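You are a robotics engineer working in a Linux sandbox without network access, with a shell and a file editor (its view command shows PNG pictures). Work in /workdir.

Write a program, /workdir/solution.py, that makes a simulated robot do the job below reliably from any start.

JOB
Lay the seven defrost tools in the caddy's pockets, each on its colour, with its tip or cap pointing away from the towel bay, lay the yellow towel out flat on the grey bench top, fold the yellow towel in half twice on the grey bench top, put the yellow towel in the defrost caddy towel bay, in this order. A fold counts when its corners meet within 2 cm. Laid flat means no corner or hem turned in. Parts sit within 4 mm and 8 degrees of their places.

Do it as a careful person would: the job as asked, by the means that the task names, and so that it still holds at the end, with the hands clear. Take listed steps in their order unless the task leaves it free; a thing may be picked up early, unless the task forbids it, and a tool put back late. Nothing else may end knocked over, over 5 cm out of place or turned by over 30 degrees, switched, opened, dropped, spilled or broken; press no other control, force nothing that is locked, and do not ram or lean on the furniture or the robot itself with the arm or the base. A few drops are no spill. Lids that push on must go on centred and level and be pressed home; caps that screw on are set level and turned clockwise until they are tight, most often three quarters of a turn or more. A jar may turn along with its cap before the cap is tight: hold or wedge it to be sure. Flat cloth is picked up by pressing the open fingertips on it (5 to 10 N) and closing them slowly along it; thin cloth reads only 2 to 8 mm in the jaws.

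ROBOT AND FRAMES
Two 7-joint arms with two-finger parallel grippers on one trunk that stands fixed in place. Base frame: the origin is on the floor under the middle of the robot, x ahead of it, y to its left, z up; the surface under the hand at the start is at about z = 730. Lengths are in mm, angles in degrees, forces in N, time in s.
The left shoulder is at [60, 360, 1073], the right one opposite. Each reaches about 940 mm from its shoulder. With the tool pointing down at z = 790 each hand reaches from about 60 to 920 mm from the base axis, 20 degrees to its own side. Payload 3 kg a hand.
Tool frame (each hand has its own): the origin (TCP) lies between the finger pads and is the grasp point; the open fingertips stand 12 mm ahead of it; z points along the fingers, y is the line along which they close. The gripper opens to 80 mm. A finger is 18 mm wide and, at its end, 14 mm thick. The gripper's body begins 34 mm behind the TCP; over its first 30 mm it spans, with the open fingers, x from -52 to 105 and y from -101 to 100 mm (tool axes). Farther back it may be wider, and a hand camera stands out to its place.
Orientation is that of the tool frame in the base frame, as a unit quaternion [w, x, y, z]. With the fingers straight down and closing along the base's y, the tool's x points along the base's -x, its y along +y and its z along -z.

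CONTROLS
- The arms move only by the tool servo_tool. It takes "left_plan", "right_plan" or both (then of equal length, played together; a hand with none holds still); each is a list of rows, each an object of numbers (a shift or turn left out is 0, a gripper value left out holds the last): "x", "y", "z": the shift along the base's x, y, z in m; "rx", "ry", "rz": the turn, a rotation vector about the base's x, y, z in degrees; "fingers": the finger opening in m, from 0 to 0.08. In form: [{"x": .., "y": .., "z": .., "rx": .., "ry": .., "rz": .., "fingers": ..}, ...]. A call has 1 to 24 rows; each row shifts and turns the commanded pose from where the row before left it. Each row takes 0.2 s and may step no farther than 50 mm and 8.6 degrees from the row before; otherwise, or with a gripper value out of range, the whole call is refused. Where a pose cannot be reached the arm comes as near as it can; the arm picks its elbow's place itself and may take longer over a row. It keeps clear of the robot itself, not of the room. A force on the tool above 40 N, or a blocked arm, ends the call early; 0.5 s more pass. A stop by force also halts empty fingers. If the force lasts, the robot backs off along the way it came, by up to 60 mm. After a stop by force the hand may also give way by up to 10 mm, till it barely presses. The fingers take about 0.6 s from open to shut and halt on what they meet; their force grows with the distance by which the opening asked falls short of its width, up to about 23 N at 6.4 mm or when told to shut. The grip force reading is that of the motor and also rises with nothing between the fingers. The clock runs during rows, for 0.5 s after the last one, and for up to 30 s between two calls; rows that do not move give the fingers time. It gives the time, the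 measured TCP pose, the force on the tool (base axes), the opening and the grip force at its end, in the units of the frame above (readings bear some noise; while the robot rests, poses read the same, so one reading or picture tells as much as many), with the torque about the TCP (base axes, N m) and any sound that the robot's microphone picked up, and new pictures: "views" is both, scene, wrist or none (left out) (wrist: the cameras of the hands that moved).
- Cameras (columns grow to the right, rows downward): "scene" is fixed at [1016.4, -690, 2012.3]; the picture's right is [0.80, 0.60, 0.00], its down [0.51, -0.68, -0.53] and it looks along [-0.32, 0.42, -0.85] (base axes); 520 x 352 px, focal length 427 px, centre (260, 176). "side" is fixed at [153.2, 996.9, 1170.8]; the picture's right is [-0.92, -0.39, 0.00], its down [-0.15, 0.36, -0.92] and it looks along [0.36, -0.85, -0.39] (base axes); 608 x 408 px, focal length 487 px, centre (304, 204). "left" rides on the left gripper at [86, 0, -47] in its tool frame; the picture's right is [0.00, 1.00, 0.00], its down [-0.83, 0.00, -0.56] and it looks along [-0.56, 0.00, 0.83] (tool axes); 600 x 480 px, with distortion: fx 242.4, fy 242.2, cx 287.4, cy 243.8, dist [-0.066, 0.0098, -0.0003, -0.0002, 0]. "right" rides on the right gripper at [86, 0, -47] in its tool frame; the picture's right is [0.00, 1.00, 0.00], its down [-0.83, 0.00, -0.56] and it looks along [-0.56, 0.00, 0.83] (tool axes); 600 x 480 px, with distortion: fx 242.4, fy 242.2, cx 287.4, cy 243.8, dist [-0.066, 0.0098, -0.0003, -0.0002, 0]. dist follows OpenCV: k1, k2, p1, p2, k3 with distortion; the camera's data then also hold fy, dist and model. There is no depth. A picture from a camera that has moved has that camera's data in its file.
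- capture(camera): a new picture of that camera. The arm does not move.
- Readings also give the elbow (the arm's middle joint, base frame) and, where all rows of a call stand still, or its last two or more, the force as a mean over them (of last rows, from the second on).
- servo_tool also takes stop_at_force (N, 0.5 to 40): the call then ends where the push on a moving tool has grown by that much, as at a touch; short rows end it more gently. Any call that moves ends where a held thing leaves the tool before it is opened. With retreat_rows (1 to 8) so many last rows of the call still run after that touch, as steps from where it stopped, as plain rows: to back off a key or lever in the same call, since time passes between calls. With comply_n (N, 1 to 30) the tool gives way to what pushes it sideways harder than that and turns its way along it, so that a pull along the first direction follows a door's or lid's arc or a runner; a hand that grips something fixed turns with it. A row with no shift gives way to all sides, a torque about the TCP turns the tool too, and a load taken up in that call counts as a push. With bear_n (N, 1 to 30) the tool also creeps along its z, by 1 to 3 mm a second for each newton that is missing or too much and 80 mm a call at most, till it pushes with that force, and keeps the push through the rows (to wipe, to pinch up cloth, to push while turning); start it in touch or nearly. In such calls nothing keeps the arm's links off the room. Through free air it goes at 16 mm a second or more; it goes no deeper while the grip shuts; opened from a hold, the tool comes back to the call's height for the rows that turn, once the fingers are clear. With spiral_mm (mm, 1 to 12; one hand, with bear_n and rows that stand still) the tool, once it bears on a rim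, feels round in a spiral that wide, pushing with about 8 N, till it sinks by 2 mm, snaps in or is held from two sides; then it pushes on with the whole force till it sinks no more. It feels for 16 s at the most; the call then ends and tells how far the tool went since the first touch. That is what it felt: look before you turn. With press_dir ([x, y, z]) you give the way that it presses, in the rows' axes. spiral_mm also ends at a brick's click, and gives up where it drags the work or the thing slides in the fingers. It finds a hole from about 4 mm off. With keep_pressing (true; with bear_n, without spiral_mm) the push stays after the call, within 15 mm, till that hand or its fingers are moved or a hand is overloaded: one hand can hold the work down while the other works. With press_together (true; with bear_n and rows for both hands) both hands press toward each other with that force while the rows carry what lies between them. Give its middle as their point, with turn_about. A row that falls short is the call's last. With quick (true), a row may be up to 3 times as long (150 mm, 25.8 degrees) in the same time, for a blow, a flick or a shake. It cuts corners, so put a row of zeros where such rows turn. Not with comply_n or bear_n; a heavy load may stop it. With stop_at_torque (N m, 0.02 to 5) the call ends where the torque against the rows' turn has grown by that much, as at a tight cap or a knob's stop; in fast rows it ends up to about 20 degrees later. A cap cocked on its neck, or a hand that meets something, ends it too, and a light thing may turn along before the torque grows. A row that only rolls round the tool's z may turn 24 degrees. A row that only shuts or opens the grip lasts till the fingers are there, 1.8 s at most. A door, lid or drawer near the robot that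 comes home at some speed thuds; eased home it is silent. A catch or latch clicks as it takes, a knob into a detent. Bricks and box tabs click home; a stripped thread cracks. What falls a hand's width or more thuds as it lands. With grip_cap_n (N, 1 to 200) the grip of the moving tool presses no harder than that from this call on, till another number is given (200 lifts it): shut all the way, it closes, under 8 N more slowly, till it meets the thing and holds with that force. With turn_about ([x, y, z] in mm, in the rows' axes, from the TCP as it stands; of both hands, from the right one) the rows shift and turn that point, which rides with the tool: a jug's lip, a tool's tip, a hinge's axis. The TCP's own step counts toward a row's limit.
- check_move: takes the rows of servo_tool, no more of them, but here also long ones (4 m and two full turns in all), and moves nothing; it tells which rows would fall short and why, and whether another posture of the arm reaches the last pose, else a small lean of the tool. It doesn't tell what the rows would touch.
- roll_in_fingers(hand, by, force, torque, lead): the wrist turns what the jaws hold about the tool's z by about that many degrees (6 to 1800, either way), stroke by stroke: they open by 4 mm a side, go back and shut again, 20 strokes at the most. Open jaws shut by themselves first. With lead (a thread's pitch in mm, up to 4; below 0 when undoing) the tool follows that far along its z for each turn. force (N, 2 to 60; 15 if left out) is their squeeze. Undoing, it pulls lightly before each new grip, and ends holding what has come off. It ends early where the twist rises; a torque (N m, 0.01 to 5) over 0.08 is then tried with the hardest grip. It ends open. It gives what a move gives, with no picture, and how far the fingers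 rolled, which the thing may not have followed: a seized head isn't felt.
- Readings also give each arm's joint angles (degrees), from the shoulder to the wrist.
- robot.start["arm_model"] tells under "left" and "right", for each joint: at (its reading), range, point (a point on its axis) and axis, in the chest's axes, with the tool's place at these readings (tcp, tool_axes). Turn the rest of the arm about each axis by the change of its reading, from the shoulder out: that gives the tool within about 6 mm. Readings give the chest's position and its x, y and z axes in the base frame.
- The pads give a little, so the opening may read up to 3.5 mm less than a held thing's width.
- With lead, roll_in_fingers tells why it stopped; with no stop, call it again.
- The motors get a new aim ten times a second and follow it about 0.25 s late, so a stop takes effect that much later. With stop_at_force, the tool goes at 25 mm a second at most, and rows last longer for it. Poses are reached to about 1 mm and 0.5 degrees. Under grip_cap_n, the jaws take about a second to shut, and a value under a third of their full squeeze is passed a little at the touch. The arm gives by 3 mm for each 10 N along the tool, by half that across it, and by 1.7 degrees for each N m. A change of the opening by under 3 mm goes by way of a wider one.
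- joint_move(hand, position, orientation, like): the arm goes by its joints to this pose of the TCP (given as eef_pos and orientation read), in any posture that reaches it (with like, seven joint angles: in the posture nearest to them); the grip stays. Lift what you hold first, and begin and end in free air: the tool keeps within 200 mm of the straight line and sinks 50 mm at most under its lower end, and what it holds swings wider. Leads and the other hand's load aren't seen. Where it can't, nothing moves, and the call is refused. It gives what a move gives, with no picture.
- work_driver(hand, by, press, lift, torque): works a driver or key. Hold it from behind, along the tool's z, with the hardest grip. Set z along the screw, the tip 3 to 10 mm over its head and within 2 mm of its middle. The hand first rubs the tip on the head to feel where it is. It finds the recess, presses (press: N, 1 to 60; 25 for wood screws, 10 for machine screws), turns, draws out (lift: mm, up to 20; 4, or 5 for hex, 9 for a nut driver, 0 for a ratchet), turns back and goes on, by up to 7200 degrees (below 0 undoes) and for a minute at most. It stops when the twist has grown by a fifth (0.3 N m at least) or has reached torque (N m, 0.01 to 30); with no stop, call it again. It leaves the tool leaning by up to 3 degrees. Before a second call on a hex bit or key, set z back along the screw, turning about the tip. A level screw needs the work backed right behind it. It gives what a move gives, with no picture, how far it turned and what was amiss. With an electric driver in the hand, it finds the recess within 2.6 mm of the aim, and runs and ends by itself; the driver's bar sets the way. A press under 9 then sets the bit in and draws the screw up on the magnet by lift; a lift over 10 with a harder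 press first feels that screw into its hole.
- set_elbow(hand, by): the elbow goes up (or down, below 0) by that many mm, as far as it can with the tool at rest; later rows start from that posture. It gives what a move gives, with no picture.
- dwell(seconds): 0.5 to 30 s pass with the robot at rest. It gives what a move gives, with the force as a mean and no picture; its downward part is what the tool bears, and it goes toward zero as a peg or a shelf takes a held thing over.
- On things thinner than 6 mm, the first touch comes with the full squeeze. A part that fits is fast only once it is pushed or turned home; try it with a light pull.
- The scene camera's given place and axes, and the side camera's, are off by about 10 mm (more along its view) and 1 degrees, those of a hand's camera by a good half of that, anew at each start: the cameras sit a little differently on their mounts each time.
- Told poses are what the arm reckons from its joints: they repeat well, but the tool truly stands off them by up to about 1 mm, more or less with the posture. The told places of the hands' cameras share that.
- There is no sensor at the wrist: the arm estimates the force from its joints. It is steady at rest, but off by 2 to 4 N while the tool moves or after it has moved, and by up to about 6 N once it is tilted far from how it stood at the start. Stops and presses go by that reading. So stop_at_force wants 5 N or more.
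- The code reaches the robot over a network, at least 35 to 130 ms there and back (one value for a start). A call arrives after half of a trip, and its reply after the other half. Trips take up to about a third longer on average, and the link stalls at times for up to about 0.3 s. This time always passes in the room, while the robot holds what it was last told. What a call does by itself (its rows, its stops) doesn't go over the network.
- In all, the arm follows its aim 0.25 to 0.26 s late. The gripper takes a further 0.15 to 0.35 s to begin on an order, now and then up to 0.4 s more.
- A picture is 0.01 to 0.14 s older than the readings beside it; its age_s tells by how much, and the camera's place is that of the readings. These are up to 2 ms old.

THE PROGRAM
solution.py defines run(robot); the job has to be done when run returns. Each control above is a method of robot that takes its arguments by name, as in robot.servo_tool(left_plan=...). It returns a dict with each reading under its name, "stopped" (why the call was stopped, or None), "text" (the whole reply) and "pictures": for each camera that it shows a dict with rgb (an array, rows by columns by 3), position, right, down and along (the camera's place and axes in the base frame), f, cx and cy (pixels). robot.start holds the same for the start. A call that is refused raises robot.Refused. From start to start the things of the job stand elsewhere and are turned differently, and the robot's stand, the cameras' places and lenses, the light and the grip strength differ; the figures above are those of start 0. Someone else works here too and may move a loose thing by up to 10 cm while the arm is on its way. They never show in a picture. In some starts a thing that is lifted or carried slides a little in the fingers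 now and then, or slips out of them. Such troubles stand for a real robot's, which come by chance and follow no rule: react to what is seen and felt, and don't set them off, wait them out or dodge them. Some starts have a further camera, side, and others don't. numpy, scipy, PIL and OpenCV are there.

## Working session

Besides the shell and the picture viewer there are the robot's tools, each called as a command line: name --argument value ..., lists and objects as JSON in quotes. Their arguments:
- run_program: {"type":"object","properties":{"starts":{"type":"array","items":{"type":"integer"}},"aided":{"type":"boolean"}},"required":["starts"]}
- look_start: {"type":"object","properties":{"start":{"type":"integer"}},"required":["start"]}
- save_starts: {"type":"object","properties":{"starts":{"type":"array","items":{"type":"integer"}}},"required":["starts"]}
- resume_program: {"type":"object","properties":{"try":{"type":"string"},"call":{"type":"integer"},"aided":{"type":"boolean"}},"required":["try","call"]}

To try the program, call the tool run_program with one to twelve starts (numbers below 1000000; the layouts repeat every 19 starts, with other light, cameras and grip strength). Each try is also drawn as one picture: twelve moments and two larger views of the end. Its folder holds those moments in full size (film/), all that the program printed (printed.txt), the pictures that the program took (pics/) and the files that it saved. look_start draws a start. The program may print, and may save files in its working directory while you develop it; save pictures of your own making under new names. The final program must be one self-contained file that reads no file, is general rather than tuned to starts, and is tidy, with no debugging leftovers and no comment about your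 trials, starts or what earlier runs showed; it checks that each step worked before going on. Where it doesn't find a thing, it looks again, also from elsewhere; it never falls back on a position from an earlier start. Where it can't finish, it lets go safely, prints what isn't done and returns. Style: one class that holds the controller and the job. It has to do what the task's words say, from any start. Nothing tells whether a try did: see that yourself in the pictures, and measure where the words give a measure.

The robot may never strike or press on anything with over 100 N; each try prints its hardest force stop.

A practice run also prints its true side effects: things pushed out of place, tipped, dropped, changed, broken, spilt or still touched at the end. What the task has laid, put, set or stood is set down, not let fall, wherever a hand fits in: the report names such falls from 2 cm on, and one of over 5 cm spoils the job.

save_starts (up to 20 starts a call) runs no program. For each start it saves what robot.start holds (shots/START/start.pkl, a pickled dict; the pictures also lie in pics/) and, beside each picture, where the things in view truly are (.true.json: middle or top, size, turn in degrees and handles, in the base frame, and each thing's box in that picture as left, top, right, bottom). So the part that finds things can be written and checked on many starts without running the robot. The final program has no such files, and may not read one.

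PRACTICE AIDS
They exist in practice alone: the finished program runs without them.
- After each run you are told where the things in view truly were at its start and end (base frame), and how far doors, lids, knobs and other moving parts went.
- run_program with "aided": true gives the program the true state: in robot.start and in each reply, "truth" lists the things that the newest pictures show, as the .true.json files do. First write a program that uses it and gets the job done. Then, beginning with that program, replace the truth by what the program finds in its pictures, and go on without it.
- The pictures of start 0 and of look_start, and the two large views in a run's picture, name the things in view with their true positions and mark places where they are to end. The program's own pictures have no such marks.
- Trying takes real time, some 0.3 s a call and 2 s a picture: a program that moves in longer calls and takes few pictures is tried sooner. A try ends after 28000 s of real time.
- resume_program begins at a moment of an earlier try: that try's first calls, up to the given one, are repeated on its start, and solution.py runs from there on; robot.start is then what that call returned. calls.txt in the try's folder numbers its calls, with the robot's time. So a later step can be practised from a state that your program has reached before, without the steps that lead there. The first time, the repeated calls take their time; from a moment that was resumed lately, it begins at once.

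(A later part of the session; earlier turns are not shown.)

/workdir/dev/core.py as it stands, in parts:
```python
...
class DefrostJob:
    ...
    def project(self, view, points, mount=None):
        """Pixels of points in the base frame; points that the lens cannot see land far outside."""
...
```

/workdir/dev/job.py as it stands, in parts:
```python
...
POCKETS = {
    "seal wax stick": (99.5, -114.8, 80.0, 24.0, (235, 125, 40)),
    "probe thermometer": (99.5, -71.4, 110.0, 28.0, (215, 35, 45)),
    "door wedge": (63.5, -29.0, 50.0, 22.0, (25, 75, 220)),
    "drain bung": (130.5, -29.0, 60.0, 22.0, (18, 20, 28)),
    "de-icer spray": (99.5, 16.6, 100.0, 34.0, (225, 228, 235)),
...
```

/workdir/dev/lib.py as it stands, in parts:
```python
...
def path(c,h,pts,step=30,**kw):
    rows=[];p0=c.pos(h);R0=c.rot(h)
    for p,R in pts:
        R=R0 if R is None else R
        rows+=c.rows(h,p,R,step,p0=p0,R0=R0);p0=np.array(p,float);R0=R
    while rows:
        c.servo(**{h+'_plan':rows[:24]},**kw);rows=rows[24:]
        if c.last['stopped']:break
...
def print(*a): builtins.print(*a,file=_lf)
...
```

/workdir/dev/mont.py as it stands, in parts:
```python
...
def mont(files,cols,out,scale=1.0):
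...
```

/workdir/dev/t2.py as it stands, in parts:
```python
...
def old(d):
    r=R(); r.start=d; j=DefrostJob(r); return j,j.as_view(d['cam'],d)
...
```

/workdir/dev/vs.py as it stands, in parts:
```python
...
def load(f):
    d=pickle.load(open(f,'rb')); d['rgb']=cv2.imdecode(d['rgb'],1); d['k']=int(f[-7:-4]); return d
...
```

```bash
cd /workdir/dev; cat cloth.py
```

```text
    # ----------------------------------------------------- seeing the towel

    def towel_outline(self, view, z):
        """The towel's outline on the bench, a point per mm, and whether all of it is in sight."""
        rgb = cv2.GaussianBlur(view["rgb"].astype(np.float32), (0, 0), 0.8)
        red, green, blue = rgb[..., 0], rgb[..., 1], rgb[..., 2]
        yellow = (np.minimum(red, 1.15 * green) - blue) / (np.maximum(red, green) + 14.0)
        yellow[green < 0.45 * red] = 0.0
        low, size, scale = np.array([150.0, -1150.0]), (1000.0, 1600.0), 1.5
        sight = self.from_above(view, self.unblocked(view), low, size, scale, z) > 250
        mask = (self.from_above(view, yellow, low, size, scale, z) > 0.36) & sight
        pockets = self.in_caddy([(30, -150), (185, -150), (185, 150), (30, 150)])
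        mask = mask.astype(np.uint8)
        cv2.fillConvexPoly(mask, np.round((pockets - low)[:, ::-1] / scale).astype(np.int32), 0)
        mask = cv2.morphologyEx(mask, cv2.MORPH_CLOSE, np.ones((5, 5), np.uint8))
        contours, _ = cv2.findContours(mask, cv2.RETR_EXTERNAL, cv2.CHAIN_APPROX_NONE)
        contour = max(contours, key=cv2.contourArea, default=None)
        if contour is None or cv2.contourArea(contour) * scale ** 2 < 5000.0:
            return None, False
        cells = contour[:, 0, ::-1]
        whole = bool(cv2.erode(sight.astype(np.uint8), np.ones((5, 5), np.uint8))[cells[:, 0], cells[:, 1]].all())
        points = low + cells * scale
        if cross2(points, np.roll(points, -1, 0)).sum() < 0:
            points = points[::-1]
        points = sum(np.roll(points, shift, 0) for shift in (-1, 0, 1)) / 3
        points = np.vstack([points, points[:1]])
        run = np.concatenate([[0.0], np.cumsum(np.linalg.norm(np.diff(points, axis=0), axis=1))])
        marks = np.arange(0.0, run[-1], 1.0)
        return np.column_stack([np.interp(marks, run, points[:, axis]) for axis in (0, 1)]), whole

    @staticmethod
    def corners_of(outline):
        """The outline's convex corners: place, the two legs, the angle and how far the legs run straight."""
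        count = len(outline)
        before, after = np.roll(outline, 24, 0) - outline, np.roll(outline, -24, 0) - outline
        angles = np.degrees(np.arctan2(cross2(after, before), (after * before).sum(1))) % 360
        corners = []
        for index in np.flatnonzero(angles < 132):
            if np.argmin(angles[(index + np.arange(-22, 23)) % count]) != 22:
                continue
            legs, bases, runs = [], [], []
            for way in (1, -1):
                points = outline[(index + way * np.arange(8, min(420, count // 2))) % count]
                near = points[:32]
                leg = np.linalg.svd(near - near.mean(0), full_matrices=False)[2][0]
                leg = leg * np.sign(leg @ (near[-1] - near[0]))
                astray = np.abs(cross2(leg, points - near.mean(0))) > 2.2 + 0.07 * np.arange(len(points))
                legs.append(leg)
                bases.append(near.mean(0))
                runs.append(8 + (int(np.argmax(astray)) if astray.any() else len(points)))
            place, sine, blunt = outline[index], cross2(legs[0], legs[1]), 20.0
            if sine > 0.3 and min(runs) > 38:
                meet = bases[0] + legs[0] * cross2(bases[1] - bases[0], legs[1]) / sine
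                blunt = float(np.linalg.norm(meet - place))
            if blunt < 7.0:
                place = meet
            else:
                legs = [unit(outline[(index + way * 40) % count] - place) for way in (1, -1)]
            angle = angle_between(*legs)
            corners.append({"at": place, "legs": legs, "runs": runs, "angle": angle, "inward": unit(legs[0] + legs[1]),
                            "square": bool(abs(angle - 90) < 13 and blunt < 7.0)})
        return corners

    def find_towel(self, expected, lowest=430.0, layers=1):
        """Looks at the towel from above until all of it is in sight; if it is not there, searches the bench."""
        places = [expected, (600.0, -350.0), (550.0, -700.0), (800.0, -400.0), (480.0, -50.0)]
        for place in places:
            height = lowest
            for _ in range(3):
                view = self.look("right", place, height)
                self.straighten("right")
                outline, whole = self.towel_outline(view, BENCH + CLOTH * layers)
                if outline is None:
                    break
                if whole:
                    area = cross2(outline, np.roll(outline, -1, 0)).sum() / 2
                    return {"outline": outline, "corners": self.corners_of(outline), "area": area, "view": view,
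                            "centre": (outline.min(0) + outline.max(0)) / 2}
                place, height = (outline.min(0) + outline.max(0)) / 2, height + 50.0
        raise Trouble("the towel was not found")

    @staticmethod
    def rectangle_of(towel):
        """The best rectangle round the towel: its corners, its sides (long first) and how far the outline falls inside."""
        outline = towel["outline"]
        box = cv2.boxPoints(cv2.minAreaRect(outline.astype(np.float32))).astype(float)
        sides = np.linalg.norm(box - np.roll(box, -1, 0), axis=1)[:2]
        corner_gap = max(np.linalg.norm(outline - corner, axis=1).min() for corner in box)
        inside = np.min([np.abs(cross2(unit(box[(k + 1) % 4] - box[k]), outline - box[k])) for k in range(4)], axis=0)
        return box, np.sort(sides)[::-1], max(corner_gap, inside.max())

    def is_flat(self, towel):
        _, sides, fault = self.rectangle_of(towel)
        square = sum(corner["square"] for corner in towel["corners"])
        return (square == 4 and fault < 14.0 and towel["area"] > 0.945 * TOWEL_LONG * TOWEL_SHORT
                and sides[0] > TOWEL_LONG - 12 and sides[1] > TOWEL_SHORT - 12)

    # --------------------------------------------------- handling the towel

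    def cloth_area(self):
        """Where the towel is worked: x of the near edge, and y of the side toward the caddy."""
        corners = self.in_caddy([(-175, -135), (175, -135)])
        return self.caddy[0] - 205.0, corners[:, 1].min() - 75.0

    def press(self, hands, newtons):
        for _ in range(5):
            self.servo(**{hand + "_plan": [{}] * 3 for hand in hands}, bear_n=newtons)
            if all(self.force(hand)[2] > newtons - 2.5 for hand in hands):
                return

    def pinch(self, grips, width, layers, newtons, roll=0.0):
        """Presses the open fingertips on the cloth and shuts them; returns the hands that got nothing.

        Each grip is (xy, yaw, inward); a roll lowers the finger that is on the outer side.
        """
        poses = {}
        for hand, (xy, yaw, inward) in grips.items():
            place = at(xy, BENCH + TIP + CLOTH * layers + 3.0)
            rotation = self.within_reach(hand, place, turn(np.cross(at(inward, 0.0), UP), roll) @ down(yaw), most=16.0)
            poses[hand] = (place - at(TIP * rotation[:2, 2], 0.0), rotation)
            self.hop(hand, poses[hand][0] + 40.0 * UP, rotation, clearance=150.0, fingers=width)
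        self.follow({hand: [(place + 16.0 * UP, None)] for hand, (place, _) in poses.items()}, step=25.0)
        self.travel({hand: [pose] for hand, pose in poses.items()}, step=5.0, stop_at_force=8.0)
        self.press(grips, newtons)
        rows = [{"fingers": width / 2000.0}, {"fingers": 0.0}]
        if self.servo(**{hand + "_plan": rows for hand in grips}, bear_n=newtons):
            self.servo(**{hand + "_plan": [{}, {"fingers": 0.0}] for hand in grips}, bear_n=newtons - 2.0)
        self.travel({hand: [(self.position(hand) + 14.0 * UP, None)] for hand in grips}, step=7.0, fingers=0.0, settle=1)
        return [hand for hand in grips if not 1.0 < self.opening(hand) < 30.0]

    def take(self, grips, width=46.0):
        """Pinches a single layer with each of these hands, trying again farther in where a hand got nothing."""
        missing = list(grips)
        for deeper, newtons in ((0.0, 8.0), (4.0, 9.0), (10.0, 10.0)):
            missing = self.pinch({hand: (xy + deeper * inward, yaw, inward) for hand, (xy, yaw, inward) in grips.items()
                                  if hand in missing}, width, 1, newtons)
            if not missing:
                return
        raise Trouble("the towel could not be pinched")

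    def carry(self, paths, step=28.0, **options):
        """Moves hands that hold the cloth, leaning them where the reach needs it and keeping their bodies off the bench."""
        def pose(hand, place, rotation):
            rotation = self.within_reach(hand, place, rotation)
            body = np.array([(x, y, -34.0) for x in (-52.0, 105.0) for y in (-100.0, 100.0)]) @ rotation[2]
            return at(place, max(place[2], BENCH + 8.0 - body.min())), rotation

        self.follow({hand: [pose(hand, *mark) for mark in path] for hand, path in paths.items()},
                    step=step, tolerance=40.0, **options)
        if any(self.opening(hand) < 1.0 for hand in paths):
            raise Trouble("the towel slipped from the fingers")

    def let_go(self, hands, width=50.0):
        self.set_fingers(hands, width)
        self.travel({hand: [(self.position(hand) + 30.0 * UP, None), (self.position(hand) + 120.0 * UP, None)]
                     for hand in hands}, step=40.0)

    def corner_grip(self, hand, corner, final, end):
        """A pinch astride the corner's bisector, and the yaw at which that bisector points along final."""
        yaw, change = heading(corner["inward"]), wrap(final - heading(corner["inward"]))
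        low, high = WRIST_TURN[hand]
        swing = heading(end - SHOULDER[hand][:2]) - heading(corner["at"] - SHOULDER[hand][:2])

        def room(option):
            first = self.wrist_turn(hand, corner["at"], option)
            last = first + change - swing
            return min(first - low, high - first, last - low, high - last)

        yaw = max((yaw, yaw + 180.0), key=room)
        return (corner["at"] + 35.0 * corner["inward"], yaw, corner["inward"]), yaw + change

    def can_pinch(self, hand, xy):
        near, _ = self.cloth_area()
        place = at(xy, BENCH + TIP)
        local = turn("z", -self.caddy[2])[:2, :2] @ (xy - self.caddy[:2])
        return (self.stretch(hand, place, self.within_reach(hand, place, down(), most=14.0)) <= REACH
                and np.linalg.norm(xy - SHOULDER[hand][:2]) > 250.0 and xy[0] > near - 5.0 and local[1] < -170.0)

    def can_take(self, hand, corner):
        return self.can_pinch(hand, corner["at"] + 30.0 * corner["inward"])

    def draw_out(self, towel, tip):
        """Hangs the towel from one point and lays it down lengthwise, so that its farthest corner trails."""
        near, side = self.cloth_area()
        x = max(near + 170.0, 480.0)
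        if tip is None:
            outline = towel["outline"]
            cells = np.mgrid[outline[:, 0].min():outline[:, 0].max():8, outline[:, 1].min():outline[:, 1].max():8]
            shape = outline.astype(np.float32)
            xy = max((cell for cell in cells.reshape(2, -1).T if self.can_pinch("right", cell)),
                     key=lambda cell: cv2.pointPolygonTest(shape, tuple(cell), True), default=towel["centre"])
            yaw = final = 0.0
            if self.pinch({"right": (xy, yaw, toward(90.0))}, 46.0, 6, 8.0):
                raise Trouble("the heap could not be pinched")
        else:
            grip, final = self.corner_grip("right", tip, -90.0, np.array([x, side]))
            yaw = grip[1]
            self.take({"right": grip})
        final = final if self.wrist_room("right", np.array([x, side]), final) > 0 else final + 30.0
        self.carry({"right": [(at(self.position("right"), BENCH + 220.0), down(yaw)),
                              (at((x, -760.0), BENCH + 510.0), down(final)),
                              (at((x, -830.0), BENCH + 500.0), down(final))]}, step=36.0, settle=3)
        self.carry({"right": [(at((x, -770.0), BENCH + 460.0), down(final)), (at((x, -370.0), BENCH + 230.0), down(final)),
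                              (at((x, side - 60.0), BENCH + 45.0), down(final)),
                              (at((x, side - 30.0), BENCH + 28.0), down(final))]}, step=32.0)
        self.let_go(["right"])
        return np.array([x, side - 250.0])

    def spread(self, grips, finals, lane, span, drop, start, end, width):
        """Takes the towel with both hands, stretches it between them and lays it down while they go from start to end."""
        lanes = {"left": lane, "right": lane - span}
        self.hop("right", at(grips["right"][0], BENCH + 150.0), down(grips["right"][1]), tolerance=60.0)
        self.take(grips, width)
        sign = np.sign(end - start)
        way = [(start, drop + 25.0), (start + sign * 60.0, drop - 10.0), (end - sign * 35.0, 36.0), (end, 19.0)]
        self.carry({hand: [(self.position(hand) + 90.0 * UP, down(grips[hand][1])),
                           (at((start, lanes[hand]), BENCH + drop + 60.0), down(finals[hand]))] for hand in HANDS},
                   settle=4)
        self.carry({hand: [(at((x, lanes[hand]), BENCH + z), down(finals[hand])) for x, z in way] for hand in HANDS},
                   step=24.0)
        self.let_go(HANDS)
        self.park("left")
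        return np.array([end - sign * drop / 2, lane - span / 2])

    def spread_diagonal(self, pair):
        """Stretches the towel between two opposite corners, which leaves it doubled along that diagonal."""
        near, side = self.cloth_area()
        start, grips, finals = max(near - 100.0, 270.0), {}, {}
        for hand, corner, final, y in zip(HANDS, pair, (-90.0, 90.0), (side - 25.0, side - 450.0)):
            grips[hand], finals[hand] = self.corner_grip(hand, corner, final, np.array([start + 170.0, y]))
        span = float(np.clip(np.linalg.norm(grips["left"][0] - grips["right"][0]), 420.0, 428.0))
        return self.spread(grips, finals, side - 25.0, span, 240.0, start, max(near + 240.0, start + 300.0), 46.0)

    def spread_hem(self, pair, away):
        """Hangs the towel from a long hem and lays it flat, going away from the robot or toward it."""
        near, side = self.cloth_area()
        line = unit(pair[1]["at"] - pair[0]["at"])
        inward = toward(heading(line) + (-90.0 if away else 90.0))
        grips, span = {}, TOWEL_LONG - 2.0 - 2 * HEM_GRIP[1]
        for hand, corner, along in zip(HANDS, pair, (line, -line)):
            depth = HEM_GRIP[0] if corner["square"] else 22.0
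            grips[hand] = (corner["at"] + HEM_GRIP[1] * along + depth * inward, heading(along), inward)
            span -= 0.0 if corner["square"] else 6.0
        hem = max(near, 345.0)
        start, end = (max(hem - 50.0, 300.0), hem + 271.0) if away else (hem + 345.0, hem + 25.0)
        return self.spread(grips, {"left": -90.0, "right": 90.0}, side - 45.0, span, TOWEL_SHORT - 20.0, start, end, 44.0)

    def corner_pairs(self, towel):
        """Pairs of corners that the left and the right hand can take together, with the distance between them."""
        tips = [corner for corner in towel["corners"] if corner["angle"] < 105]
        for first in tips:
            for second in tips:
                if (first["at"][1] - second["at"][1] > 220.0 and self.can_take("left", first)
                        and self.can_take("right", second)):
                    yield (first, second), float(np.linalg.norm(first["at"] - second["at"]))

    def long_hem(self, towel):
        """The pair of corners that most surely ends a long hem, and whether the towel lies toward the robot from it."""
        best = None
        for pair, distance in self.corner_pairs(towel):
            square = [corner for corner in pair if corner["square"]]
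            if not square or not (340.0 if len(square) == 2 else 370.0) < distance < TOWEL_LONG + 14:
                continue
            line = unit(pair[1]["at"] - pair[0]["at"])
            askew = [min(angle_between(leg, line * way) for leg in corner["legs"]) for corner, way in zip(pair, (1, -1))]
            if max(askew) > 25.0:
                continue
            score = 60.0 * len(square) - sum(askew) - 0.5 * abs(distance - TOWEL_LONG)
            if best is None or score > best[0]:
                best = (score, pair, cross2(line, towel["centre"] - pair[0]["at"]) < 0)
        return best and best[1:]

    def hem_contrast(self, towel, start, end):
        """How strongly the edge of a layer shows along about this line on the towel."""
        view, shape = towel["view"], towel["outline"].astype(np.float32)
        shade = np.log(view["rgb"][..., :2].astype(np.float32).sum(2) + 10.0)
        along, across = np.linspace(0.0, 1.0, 50)[:, None], np.arange(-26.0, 26.1, 1.0)
        normal = toward(heading(end - start) + 90.0)
        points = (start * (1 - along) + end * along)[:, None] + across[:, None] * normal
        pixels = self.project(view, np.dstack([points, np.full(points.shape[:2], BENCH + 2 * CLOTH)])).astype(np.float32)
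        bends = np.diff(cv2.GaussianBlur(cv2.remap(shade, pixels[..., 0], pixels[..., 1], cv2.INTER_LINEAR), (3, 1), 0), 2)
        bends *= np.array([[cv2.pointPolygonTest(shape, tuple(point), True) > 7.0 for point in row[1:-1]] for row in points])
        columns = range(4, bends.shape[1] - 4)
        lines = (np.round(np.linspace(first, last, 50)).astype(int) for first in columns for last in columns)
        return max(np.abs(bends[np.arange(50)[:, None], line[:, None] + np.arange(-4, 5)].mean(0)).sum() for line in lines)

    def upper_ear(self, towel):
        """Of a towel doubled along its diagonal toward the robot: the upper layer's corner and the ends of the fold."""
        outline, corners = towel["outline"], [corner["at"] for corner in towel["corners"]]
        if len(corners) < 3 or not 0.41 < towel["area"] / (TOWEL_LONG * TOWEL_SHORT) < 0.66:
            return None
        ends = max(((a, b) for a in corners for b in corners if a[1] >= b[1]), key=lambda e: np.linalg.norm(e[0] - e[1]))
        line = unit(ends[1] - ends[0])
        normal = toward(heading(line) - 90.0)
        depths = (outline - ends[0]) @ normal
        if np.linalg.norm(ends[1] - ends[0]) < 440.0 or normal[0] > -0.8 or depths.min() < -35.0 or depths.max() < 165.0:
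            return None
        ears = []
        for tip, way in zip(ends, (1.0, -1.0)):
            ideal = (ends[0] + ends[1]) / 2 + way * 70.0 * line + 240.0 * normal
            place = outline[np.argmin(np.linalg.norm(outline - ideal - 25.0 * normal, axis=1))]
            ear = min(towel["corners"], key=lambda corner: np.linalg.norm(corner["at"] - place))
            if not ear["square"] or np.linalg.norm(ear["at"] - place) > 25.0:
                ear = {"at": place, "inward": -normal}
            aim = (ideal + ear["at"]) / 2
            ears.append((self.hem_contrast(towel, aim + 0.3 * (tip - aim), aim + 0.65 * (tip - aim)), ear))
        ear = max(ears, key=lambda found: found[0])[1]
        return (ear, ends) if self.can_take("right", ear) else None

    def turn_over(self, ear, ends):
        """Opens the doubled towel like a book."""
        normal = toward(heading(ends[1] - ends[0]) + 90.0)
        yaw = heading(normal) + 90.0
        yaw -= 180.0 if self.wrist_room("right", ear["at"], yaw) < 25.0 else 0.0
        self.take({"right": (ear["at"] + 26.0 * ear["inward"], yaw, ear["inward"])}, 44.0)
        grip = self.position("right")[:2]
        depth = normal @ (ends[0] - grip)
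        arch = [(0.12, 0.25), (0.45, 0.55), (1.0, 0.7), (1.5, 0.55), (1.88, 0.25), (2.08, 0.0)]
        self.carry({"right": [(at(grip + ahead * depth * normal, BENCH + 26.0 + up * depth), down(yaw))
                              for ahead, up in arch]}, step=30.0)
        self.let_go(["right"])
        return (ends[0] + ends[1]) / 2

    def next_cloth_step(self, towel, done):
        """The step that should bring the towel nearer to lying flat, as its name and what it takes hold of."""
        share = towel["area"] / (TOWEL_LONG * TOWEL_SHORT)
        last = done[-1] if done else None
        hem = self.long_hem(towel) if share > 0.67 else None
        if hem and done[-3:] != ["hem"] * 3:
            return "hem", hem
        ear = self.upper_ear(towel) if last == "diagonal" or share > 0.5 else None
        if ear and done[-2:] != ["ear"] * 2:
            return "ear", ear
        pair, distance = max(self.corner_pairs(towel), key=lambda found: found[1], default=(None, 0.0))
        if distance > 455.0 and last != "diagonal" and (pair[1]["angle"] > 65.0 or share > 0.46):
            return "diagonal", (pair,)

        def promise(corner):
            if last == "diagonal":
                return -corner["at"][0]
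            return -corner["at"][1] if last == "draw" else np.linalg.norm(corner["at"] - towel["centre"])

        tips = [corner for corner in towel["corners"] if corner["angle"] < 115 and self.can_take("right", corner)]
        if done[-4:] == ["draw"] * 4 and len(done) % 2 == 0:
            tips = [corner for corner in tips if abs(corner["at"][1] - towel["centre"][1]) < 170.0]
        return "draw", (towel, max(tips, key=lambda corner: 100.0 * corner["square"] + promise(corner), default=None))

    def lay_flat(self, expected):
        """Works the towel open: drawn out by a corner, stretched along its diagonal, opened, and laid by a long hem."""
        steps = {"draw": self.draw_out, "diagonal": self.spread_diagonal, "ear": self.turn_over, "hem": self.spread_hem}
        done = []
        for _ in range(self.most):
            towel = self.find_towel(expected)
            if self.is_flat(towel) and self.lies_for_folding(towel):
                return towel
            name, arguments = self.next_cloth_step(towel, done)
            done.append(name)
            try:
                expected = steps[name](*arguments)
            except Trouble as trouble:
                print(f"while laying the towel out: {trouble}")
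                self.put_cloth_down()
        raise Trouble("the towel could not be laid flat")

    def lies_for_folding(self, towel):
        """Whether the towel's long hems run across in front of the robot, where both hands can take them."""
        corners = self.towel_corners(towel)
        near, side = self.cloth_area()
        hem = corners[0] - corners[1]
        return (np.linalg.norm(hem) > 350.0 and abs(heading(hem) - 90.0) < 10.0 and -35.0 < corners[0, 1] - side + 15.0 < 30.0
                and np.all(np.abs(corners[:2, 0] - max(near, 345.0) - 10.0) < 25.0))

    def put_cloth_down(self):
        """Lowers whatever cloth the hands still hold to the free bench and clears the hands."""
        near, side = self.cloth_area()
        holding = [hand for hand in HANDS if 1.0 < self.opening(hand) < 30.0]
        if holding:
            span = float(np.linalg.norm(self.position("left") - self.position("right"))) if len(holding) == 2 else 0.0
            lanes = {"left": side - 110.0, "right": side - (110.0 + min(span, 400.0) if span else 330.0)}
            self.travel({hand: [(at((near + 130.0, lanes[hand]), max(self.position(hand)[2], BENCH + 100.0)), None),
                                (at((near + 130.0, lanes[hand]), BENCH + 75.0), None)] for hand in holding}, step=25.0)
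        self.let_go(HANDS, 60.0)
        self.park("left")
```

```bash
cd /workdir/dev; cat fold.py; cat e4.py; cat t2.py; cat vs.py; cat t7.py; cat lg.sh; cat cs.py
```

```text
    # ---------------------------------------------------- folding the towel

    def towel_corners(self, towel):
        """The corners of a rectangular towel: near left, near right, far left, far right."""
        box, _, _ = self.rectangle_of(towel)
        found = [corner["at"] for corner in towel["corners"]]
        places = []
        for ideal in box:
            nearest = min(found, key=lambda place: np.linalg.norm(place - ideal), default=ideal)
            places.append(nearest if np.linalg.norm(nearest - ideal) < 25.0 else ideal)
        places.sort(key=lambda place: place[0])
        return np.array(sorted(places[:2], key=lambda place: -place[1]) + sorted(places[2:], key=lambda place: -place[1]))

    def corner_shift(self, hand, expected, layers):
        """How far a corner of the part that lies on the bench has been dragged, as this hand's camera sees it."""
        outline, _ = self.towel_outline(self.photograph(hand), BENCH + CLOTH * layers)
        shifts = [corner["at"] - expected for corner in ([] if outline is None else self.corners_of(outline))
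                  if abs(corner["angle"] - 90.0) < 25.0]
        shift = min(shifts, key=np.linalg.norm, default=None)
        return shift if shift is not None and np.linalg.norm(shift) < 45.0 else None

    def lay_over(self, targets, layers, drag):
        """Carries the held hem in a slack arch and lays it down. Each target is (xy, yaw, the corner that it meets)."""
        low = BENCH + TIP + 2 * layers * CLOTH + 5.0
        starts = {hand: self.position(hand)[:2] for hand in targets}
        yaws = {hand: heading(-self.rotation(hand)[:, 0]) for hand in targets}

        def arch(hand, end, marks):
            way, spin = end - starts[hand], wrap(targets[hand][1] - yaws[hand])
            return [(at(starts[hand] + ahead * way, low + up * np.linalg.norm(way)), down(yaws[hand] + spin * ahead))
                    for ahead, up in marks]

        ends = {hand: xy + drag * unit(starts[hand] - xy) for hand, (xy, _, _) in targets.items()}
        self.carry({hand: arch(hand, ends[hand], self.p["arch"][:4]) for hand in targets}, step=22.0, settle=1)
        for hand, (xy, _, corner) in targets.items():
            shift = self.corner_shift(hand, corner, layers)
            ends[hand] = ends[hand] if shift is None else xy + shift
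        self.carry({hand: arch(hand, ends[hand], self.p["arch"][4:]) for hand in targets}, step=18.0, settle=1)
        self.let_go(list(targets), 70.0)

    def fold_lengthwise(self, towel):
        """First fold: both hands lay the near hem on the far one."""
        corners = self.towel_corners(towel)
        grips, targets = {}, {}
        for index, hand in enumerate(HANDS):
            near, far = corners[index], corners[2 + index]
            way, along, far_along = unit(far - near), unit(corners[1 - index] - near), unit(corners[3 - index] - far)
            grips[hand] = (near + HEM_GRIP[0] * way + HEM_GRIP[1] * along, heading(along), way)
            targets[hand] = (far - self.p["b"] * way + HEM_GRIP[1] * far_along, heading(far_along), far)
        self.hop("right", at(grips["right"][0], BENCH + 150.0), down(grips["right"][1]), tolerance=60.0)
        self.take(grips, 44.0)
        self.lay_over(targets, 1, 14.0)
        self.park("left")
        return self.find_towel((corners.mean(0) + corners[2:].mean(0)) / 2, 300.0, 2)

    def fold_across(self, towel):
        """Second fold: the right hand lays the end that is farther from the caddy on the other."""
        corners = self.towel_corners(towel)
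        hem, far_hem = unit(corners[1] - corners[3]), unit(corners[0] - corners[2])
        inward, far_inward = toward(heading(hem) - 90.0), toward(heading(far_hem) + 90.0)
        grip = (corners[3] + 65.0 * hem + self.p["a2"] * inward, heading(-hem), inward)
        if self.pinch({"right": grip}, self.p["w2"], 2, 11.0, self.p["roll"]) or self.opening("right") < 6.5:
            raise Trouble("both layers could not be pinched")
        target = corners[2] + 65.0 * far_hem + self.p["b2"] * far_inward
        self.lay_over({"right": (target, heading(-far_hem), corners[2])}, 2, 20.0)
        return self.find_towel((corners.mean(0) + corners[[0, 2]].mean(0)) / 2, 260.0, 4)

    def put_in_bay(self, towel):
        """Lifts the folded towel by a ridge along its middle, lowers it into the bay and smooths the ridge out."""
        corners = self.towel_corners(towel)
        yaw = heading(corners[[1, 3]].mean(0) - corners[[0, 2]].mean(0))
        self.park("right")
        if self.pinch({"left": (corners.mean(0), yaw, toward(yaw + 90.0))}, 60.0, 4, 22.0) or self.opening("left") < 11.0:
            raise Trouble("the folded towel could not be pinched")
        bay, rotation = self.in_caddy(BAY_CENTRE), down(self.caddy[2] - 90.0)
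        self.carry({"left": [(at(self.position("left"), BENCH + 175.0), down(yaw)), (at(bay, BENCH + 175.0), rotation),
                             (at(bay, BAY_FLOOR + 90.0), rotation)]}, settle=1)
        self.carry({"left": [(at(bay, BAY_FLOOR + 32.0), rotation)]}, step=10.0)
        self.press(["left"], self.p["n3"])
        self.servo(left_plan=[{"fingers": opening} for opening in (0.03, 0.05, 0.07)], bear_n=self.p["n3"])
        self.let_go(["left"], 70.0)
from harness import *
from e3 import nextvar
def spread4(j):
    c=np.array(j.tw()[0]); return c.tolist(),(c.max(0)-c.min(0)).tolist()
def snap(j,tag):
    j.robot.capture(camera='scene'); j.say(tag,*spread4(j),j.position('left').round(),j.opening('left'))
def tr(j,t,axis='x',off=30.,w=60.,n=22.,tilt=0.,n3=0.,low=30.,hang=105.,pat=True):
    c=j.towel_corners(t); m=c.mean(0); snap(j,'before')
    along=unit(c[[0,2]].mean(0)-c[[1,3]].mean(0)); out=toward(heading(along)-90) if axis=='x' else along
    yaw=heading(out)-90; j.park('right')
    j.pinch({'left':(m-off*out,yaw,out)},w,4,n)
    bay=j.in_caddy(BAY_CENTRE); o=toward(j.caddy[2]+(0 if axis=='x' else 90)); R=down(heading(o)-90); Rt=turn(np.cross(at(o,0),UP),-tilt)@R
    half=75. if axis=='x' else 100.; end=bay-off*o; first=bay+(half-5)*o
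    j.carry({'left':[(at(j.position('left')[:2]+(half+off)*.3*out,BENCH+30+.6*hang),down(yaw)),(at(j.position('left')[:2]+(half+off)*.6*out,BENCH+hang+90),down(yaw)),(at(first,BENCH+hang+90),Rt)]},settle=2)
    snap(j,'hang'); j.move('right',at(bay+(-60,-330),BENCH+150),down(80.,-25.),tolerance=80.) if axis=='x' else None
    j.carry({'left':[(at(first,BAY_FLOOR+hang+12),Rt),(at(first+.55*(end-first),BAY_FLOOR+low+.5*(hang-low)),Rt)]},step=15.)
    j.tag='land'; j.photograph('right' if axis=='x' else 'left')
    j.carry({'left':[(at(end,BAY_FLOOR+low+8),Rt),(at(end,BAY_FLOOR+low),R)]},step=15.)
    snap(j,'down')
    if n3:
        j.press(['left'],n3); j.servo(left_plan=[{'fingers':x} for x in (.03,.05,.07)],bear_n=n3)
    j.let_go(['left'],70.); snap(j,'let'); j.tag='bay'; j.look('left',bay,260.)
def go(robot,run,V,e=(570.,-100.)):
    j=Dev(robot); j.recall(run); v=nextvar(V); log('VARIANT',v)
    guard(lambda:tr(j,j.find_towel(e,300.,4),**v))
import sys,pickle,glob
sys.path.insert(0,'/workdir/dev')
from job import *
from mont import mont
class R: pass
def old(d):
    r=R(); r.start=d; j=DefrostJob(r); return j,j.as_view(d['cam'],d)
if __name__=='__main__':
  L=pickle.load(open('runs/004_start1/log.pkl','rb'))
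  ims=[]
  for i in (1,4):
    j,v=old(L[i]); low=np.array([545.,20]); sc=.33
    im=j.from_above(v,v['rgb'],low,(180,300),sc,746)[:,:,::-1].copy()
    im=(255*(im/255.)**.6).astype(np.uint8)
    for x in range(555,725,20): r=int((x-low[0])/sc); cv2.line(im,(0,r),(12,r),(0,0,255)); cv2.putText(im,str(x-535),(14,r+4),0,.4,(0,255,255))
    for y in range(30,320,20): c=int((y-low[1])/sc); cv2.line(im,(c,0),(c,12),(0,0,255)); cv2.putText(im,str(y-170),(c-12,24),0,.4,(0,255,255))
    ims.append(im)
  mont(ims,2,'dev/m1.png',1)
"""vs.py 'glob' 'filter-expr on list V' cols scale [crop]"""
import sys,pickle,cv2,numpy as np,glob
sys.path.insert(0,'/workdir/dev')
from mont import mont
def load(f):
    d=pickle.load(open(f,'rb')); d['rgb']=cv2.imdecode(d['rgb'],1); d['k']=int(f[-7:-4]); return d
if __name__=='__main__':
    cols=int(sys.argv[3]); sc=float(sys.argv[4]); crop=eval(sys.argv[5]) if len(sys.argv)>5 else None; ims=[]
    for r in sorted(glob.glob(sys.argv[1])):
        V=sorted(glob.glob(r+'/v/*.pkl')); T=lambda tag:[f for f in V if tag in pickle.load(open(f,'rb'))['tag']]
        sel=eval(sys.argv[2])
        for f in sel:
            d=load(f); im=np.ascontiguousarray(d['rgb'][:,:,::-1])
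            if crop: im=np.ascontiguousarray(im[crop[1]:crop[3],crop[0]:crop[2]])
            cv2.putText(im,f"{r.split('start')[-1]}:{d['k']} {d['tag']}",(3,int(12/sc)),0,.4/sc,(0,255,255),max(1,int(1/sc))); ims.append(im)
        if len(glob.glob(sys.argv[1]))>1:
            while len(ims)%cols: ims.append(np.zeros((8,8,3),np.uint8))
    mont(ims,cols,'/workdir/dev/m1.png',sc)
import sys,pickle,glob,numpy as np,re
sys.path.insert(0,'/workdir/dev')
from job import *
from vs import load
class R: start={}
def J(d):
    j=DefrostJob(R); j.caddy=d['caddy']; j.mount[d['hand']]=d['mount']; return j
def towel(j,d,layers=1):
    o,w=j.towel_outline(d,BENCH+4*layers)
    return {"outline":o,"corners":j.corners_of(o),"area":cross2(o,np.roll(o,-1,0)).sum()/2,"view":d,"centre":(o.min(0)+o.max(0))/2}
if __name__=='__main__':
  for r in sorted(glob.glob(sys.argv[1])):
    L=open(r+'/log.txt').read(); done=[]; out=[]
    for m in re.finditer(r'\[(\d+) c.*\] (DRAW|TURN|SPREAD)(.*)',L):
        k=int(m[1])-1; d=load(f'{r}/v/{k:03d}.pkl'); j=J(d); t=towel(j,d)
        was={'DRAW':'draw','TURN':'ear'}.get(m[2],'hem' if '280.0' in m[3] else 'diagonal')
        n,a=j.next_cloth_step(t,done); done.append(was); out.append(f'{k}:{was[:3]}'+('' if n==was else '>'+n.upper()))
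    print(r[5:],*out)
#!/bin/bash
for r in "$@"; do echo "== $r"; grep -v -e truth -e '^ *File' -e '\^\^' -e '^    [a-z]' -e Traceback $r/log.txt | sed 's/array//g; s/np\.//g; s/stopped in //; s/the force on the tool passed its limit at//; s/(the readings.*//; s/; the commanded.*//; s/  */ /g' | cut -c1-${W:-170}; done
import sys,re,glob
for r in sorted(glob.glob(sys.argv[1])):
    out=[]; L=open(r+'/log.txt').read().split('\n')
    for l in L:
        m=re.search(r'^\[(\d+) c(\d+).*towel area (\S+) \[ *(\S+) +(\S+) *\] fault (\d+)',l)
        if m: out.append(f'<{int(m[1])-1}:{m[3]}>')
        for k,v in (('DRAW None','HEAP'),('DRAW [','D'),('TURN','T'),('FLAT','FLAT'),('ONCE','ONCE'),('FOLDED','FOLDED'),('BAY','BAY'),('40 N','!'),("pinch ['",'m'),('slipped','SLIP'),('FAIL','FAIL')):
            if k in l and 'File' not in l and not l.startswith('    t=') and 'raise' not in l: out.append(v)
        if 'SPREAD' in l: out.append('H' if '280.0' in l else 'S')
        if 'while laying' in l: out.append('('+l[27:60]+')')
    t=re.findall(r' r(\d+)\]',' '.join(L))
    print(r[5:],t[-1],' '.join(out))
```

```bash
cd /workdir; cat dev/mont.py; cat > dev/t8.py <<'E'
import sys,pickle
sys.path.insert(0,'/workdir/dev')
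from t2 import *
L=pickle.load(open('runs/004_start1/log.pkl','rb'))
ims=[]
for i in range(10,38):
    d=L[i]; j,v=old(d)
    T={t['name']:t for t in d['truth']}
    # nearest tool to the centre
    best=min((t for t in T.values() if t['name'] in POCKETS),key=lambda t:np.linalg.norm(j.project(v,t['centre'])-(290,180)))
    p=j.project(v,best['centre']).astype(int)
    x0=int(np.clip(p[0]-130,0,340)); y0=int(np.clip(p[1]-110,0,260))
    ims.append(np.ascontiguousarray(v['rgb'][y0:y0+220,x0:x0+260,::-1]))
mont(ims,6,'dev/m1.png',1.25)
print(L[10]['truth'][0].keys())
for t in L[0]['truth']: print(t)
E
python3 dev/t8.py | cut -c1-330
```

```text
import sys,cv2,numpy as np
def mont(files,cols,out,scale=1.0):
    ims=[cv2.imread(f) if isinstance(f,str) else f for f in files]
    ims=[cv2.resize(i,None,fx=scale,fy=scale,interpolation=cv2.INTER_AREA if scale<1 else cv2.INTER_CUBIC) for i in ims]
    h=max(i.shape[0] for i in ims);w=max(i.shape[1] for i in ims)
    rows=(len(ims)+cols-1)//cols
    M=np.zeros((rows*h,cols*w,3),np.uint8)
    for k,i in enumerate(ims):
        M[k//cols*h:k//cols*h+i.shape[0],k%cols*w:k%cols*w+i.shape[1]]=i
    cv2.imwrite(out,M)
if __name__=='__main__':
    mont(sys.argv[4:],int(sys.argv[2]),sys.argv[1],float(sys.argv[3]))
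dict_keys(['name', 'centre', 'size', 'yaw', 'tilt', 'foot_top_z'])
{'name': 'frost scraper', 'centre': [565.0, 415.0, 748.0], 'size': [40.0, 120.0, 20.0], 'yaw': 0.0, 'tilt': 0, 'foot_top_z': [738.0, 758.0]}
{'name': 'seal brush', 'centre': [334.0, 398.0, 748.0], 'size': [18.0, 120.0, 30.0], 'yaw': 21.0, 'tilt': 8, 'foot_top_z': [730.0, 767.0]}
{'name': 'de-icer spray', 'centre': [448.0, 415.0, 749.0], 'size': [34.0, 100.0, 22.0], 'yaw': 0.0, 'tilt': 0, 'foot_top_z': [738.0, 760.0]}
{'name': 'drain bung', 'centre': [637.0, 568.0, 741.0], 'size': [22.0, 60.0, 22.0], 'yaw': -31.0, 'tilt': 0, 'foot_top_z': [730.0, 752.0]}
{'name': 'door wedge', 'centre': [625.0, 370.0, 750.0], 'size': [22.0, 50.0, 24.0], 'yaw': 0.0, 'tilt': 0, 'foot_top_z': [738.0, 762.0]}
{'name': 'probe thermometer', 'centre': [678.0, 415.0, 748.0], 'size': [28.0, 110.0, 20.0], 'yaw': 0.0, 'tilt': 0, 'foot_top_z': [738.0, 758.0]}
{'name': 'seal wax stick', 'centre': [503.0, 530.0, 740.0], 'size': [24.0, 80.0, 20.0], 'yaw': 100.0, 'tilt': 0, 'foot_top_z': [730.0, 750.0]}
{'name': 'yellow towel', 'centre': [694.0, -405.0, 755.0], 'corners': [[593.0, -375.0, 739.0], [751.0, -517.0, 735.0], [794.0, -495.0, 733.0], [648.0, -287.0, 739.0]], 'top_z': 816.0, 'own_corners': [[593.0, -375.0, 739.0], [705.0, -418.0, 733.0], [794.0, -495.0, 733.0], [617.0, -382.0, 749.0]], 'lies_open': 0.22}
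{'name': 'grey bench top', 'top': [725.0, -275.0, 730.0], 'size': [2010.0, 830.0], 'yaw': -90.0}
{'name': 'defrost caddy towel bay', 'top': [463.0, 170.0, 734.0], 'size': [252.0, 190.0], 'yaw': -90.0}
{'name': 'defrost caddy', 'centre': [535.0, 170.0, 742.0], 'size': [270.0, 350.0, 24.0], 'yaw': -90.0, 'tilt': 0, 'foot_top_z': [730.0, 754.0]}
{'name': 'tool board', 'centre': [535.0, 415.0, 734.0], 'size': [160.0, 350.0, 8.0], 'yaw': -90.0, 'tilt': 0, 'foot_top_z': [730.0, 738.0]}
{'name': 'leaflet', 'centre': [883.0, 150.0, 863.0], 'size': [420.0, 193.0, 265.0], 'yaw': -101.0, 'tilt': 0, 'foot_top_z': [730.0, 995.0]}
```

View /workdir/dev/m1.png

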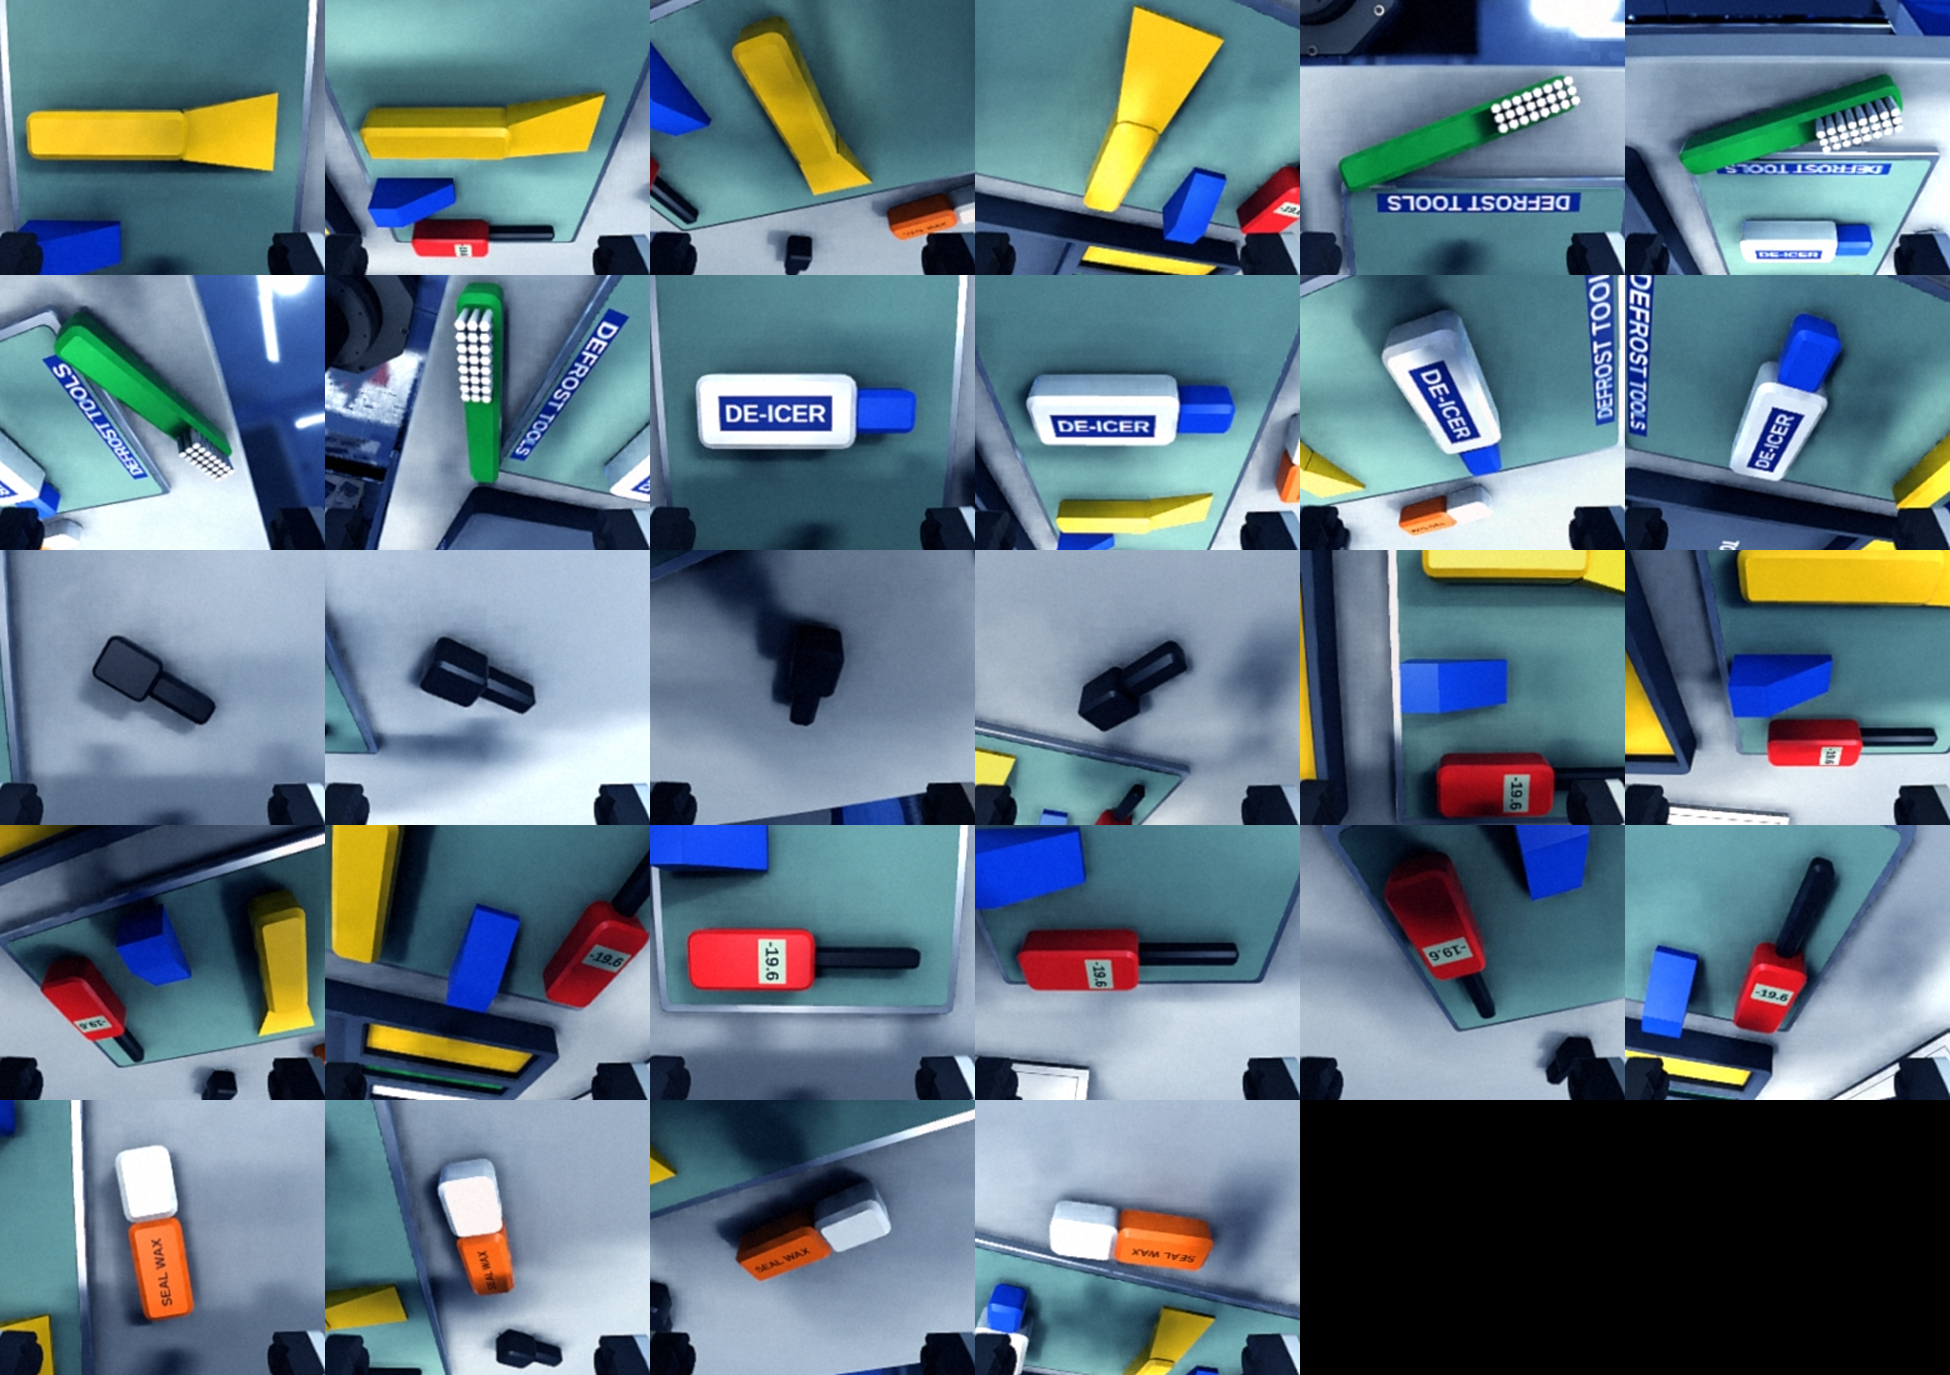

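```bash
cd /workdir; python3 - <<'E'
import json,glob
N=['frost scraper','seal brush','de-icer spray','drain bung','door wedge','probe thermometer','seal wax stick']
for s in range(19):
    T={}
    for f in glob.glob(f'shots/{s}/pics/*.true.json')+glob.glob(f'shots/{s}/*.true.json'):
        d=json.load(open(f)); d=d if isinstance(d,list) else d.get('things',d)
        for t in d: T[t['name']]=t
    c=T['defrost caddy']['centre']; b=T['tool board']['centre']
    print(s,'c',int(c[0]),int(c[1]),'b',int(b[0]),int(b[1]),'|',' '.join('%s(%d,%d,%d y%d%s)'%(n.split()[-1][:3] if n!='seal wax stick' else 'wax',*T[n]['centre'],T[n]['yaw'],' T%d'%T[n]['tilt'] if T[n]['tilt'] else '') if n in T else '-' for n in N))
E
```

```text
0 c 535 170 b 535 415 | scr(599,486,748 y-26) bru(326,402,739 y167 T90) spr(448,415,749 y0) bun(346,532,741 y14) wed(517,375,750 y163) the(678,415,748 y0) wax(502,492,748 y165 T12)
1 c 535 170 b 535 415 | scr(565,415,748 y0) bru(334,398,748 y21 T8) spr(448,415,749 y0) bun(637,568,741 y-31) wed(625,370,750 y0) the(678,415,748 y0) wax(503,530,740 y100)
2 c 535 170 b 523 417 | scr(553,418,748 y2) bru(384,411,753 y2) spr(436,413,749 y2) bun(625,390,749 y138) wed(557,557,742 y136) the(398,555,740 y-85) wax(635,485,748 y68)
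3 c 635 170 b 635 415 | scr(665,415,748 y0) bru(488,460,753 y-112) spr(583,536,745 y7 T5) bun(745,564,741 y-163) wed(684,539,742 y-11) the(778,415,748 y0) wax(565,396,748 y-84)
4 c 635 170 b 634 406 | scr(664,406,748 y1) bru(485,459,753 y-88) spr(560,580,741 y36) bun(724,447,749 y1) wed(450,406,747 y141 T13) the(777,408,748 y1) wax(602,405,748 y1)
5 c 535 170 b 533 411 | scr(600,390,748 y-163) bru(340,407,750 y-41 T7) spr(425,493,748 y3 T8) bun(658,543,741 y93) wed(497,380,750 y-17) the(676,413,748 y1) wax(542,564,740 y-69)
6 c 485 170 b 485 415 | scr(520,448,748 y-2) bru(330,485,753 y-178) spr(436,515,746 y144 T6) bun(274,360,741 y-22) wed(524,320,741 y142 T90) the(588,493,748 y-155 T9) wax(625,380,748 y49)
7 c 485 120 b 485 365 | scr(521,335,748 y-177) bru(393,513,745 y-85) spr(594,539,741 y-47) bun(289,369,745 y106 T9) wed(336,295,750 y-117) the(628,365,748 y0) wax(404,361,748 y-105)
8 c 535 170 b 535 415 | scr(565,415,748 y0) bru(386,506,751 y-13 T6) spr(500,432,749 y-163) bun(595,590,741 y27) wed(624,343,750 y-123) the(678,415,748 y0) wax(626,479,748 y-17)
9 c 585 220 b 583 472 | scr(613,471,748 y-3) bru(580,626,745 y118) spr(445,479,749 y-35) bun(443,604,741 y157) wed(679,449,750 y-138) the(742,433,748 y169) wax(701,593,740 y-108)Traceback (most recent call last):
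  File "<stdin>", line 8, in <module>
KeyError: 'defrost caddy'
```

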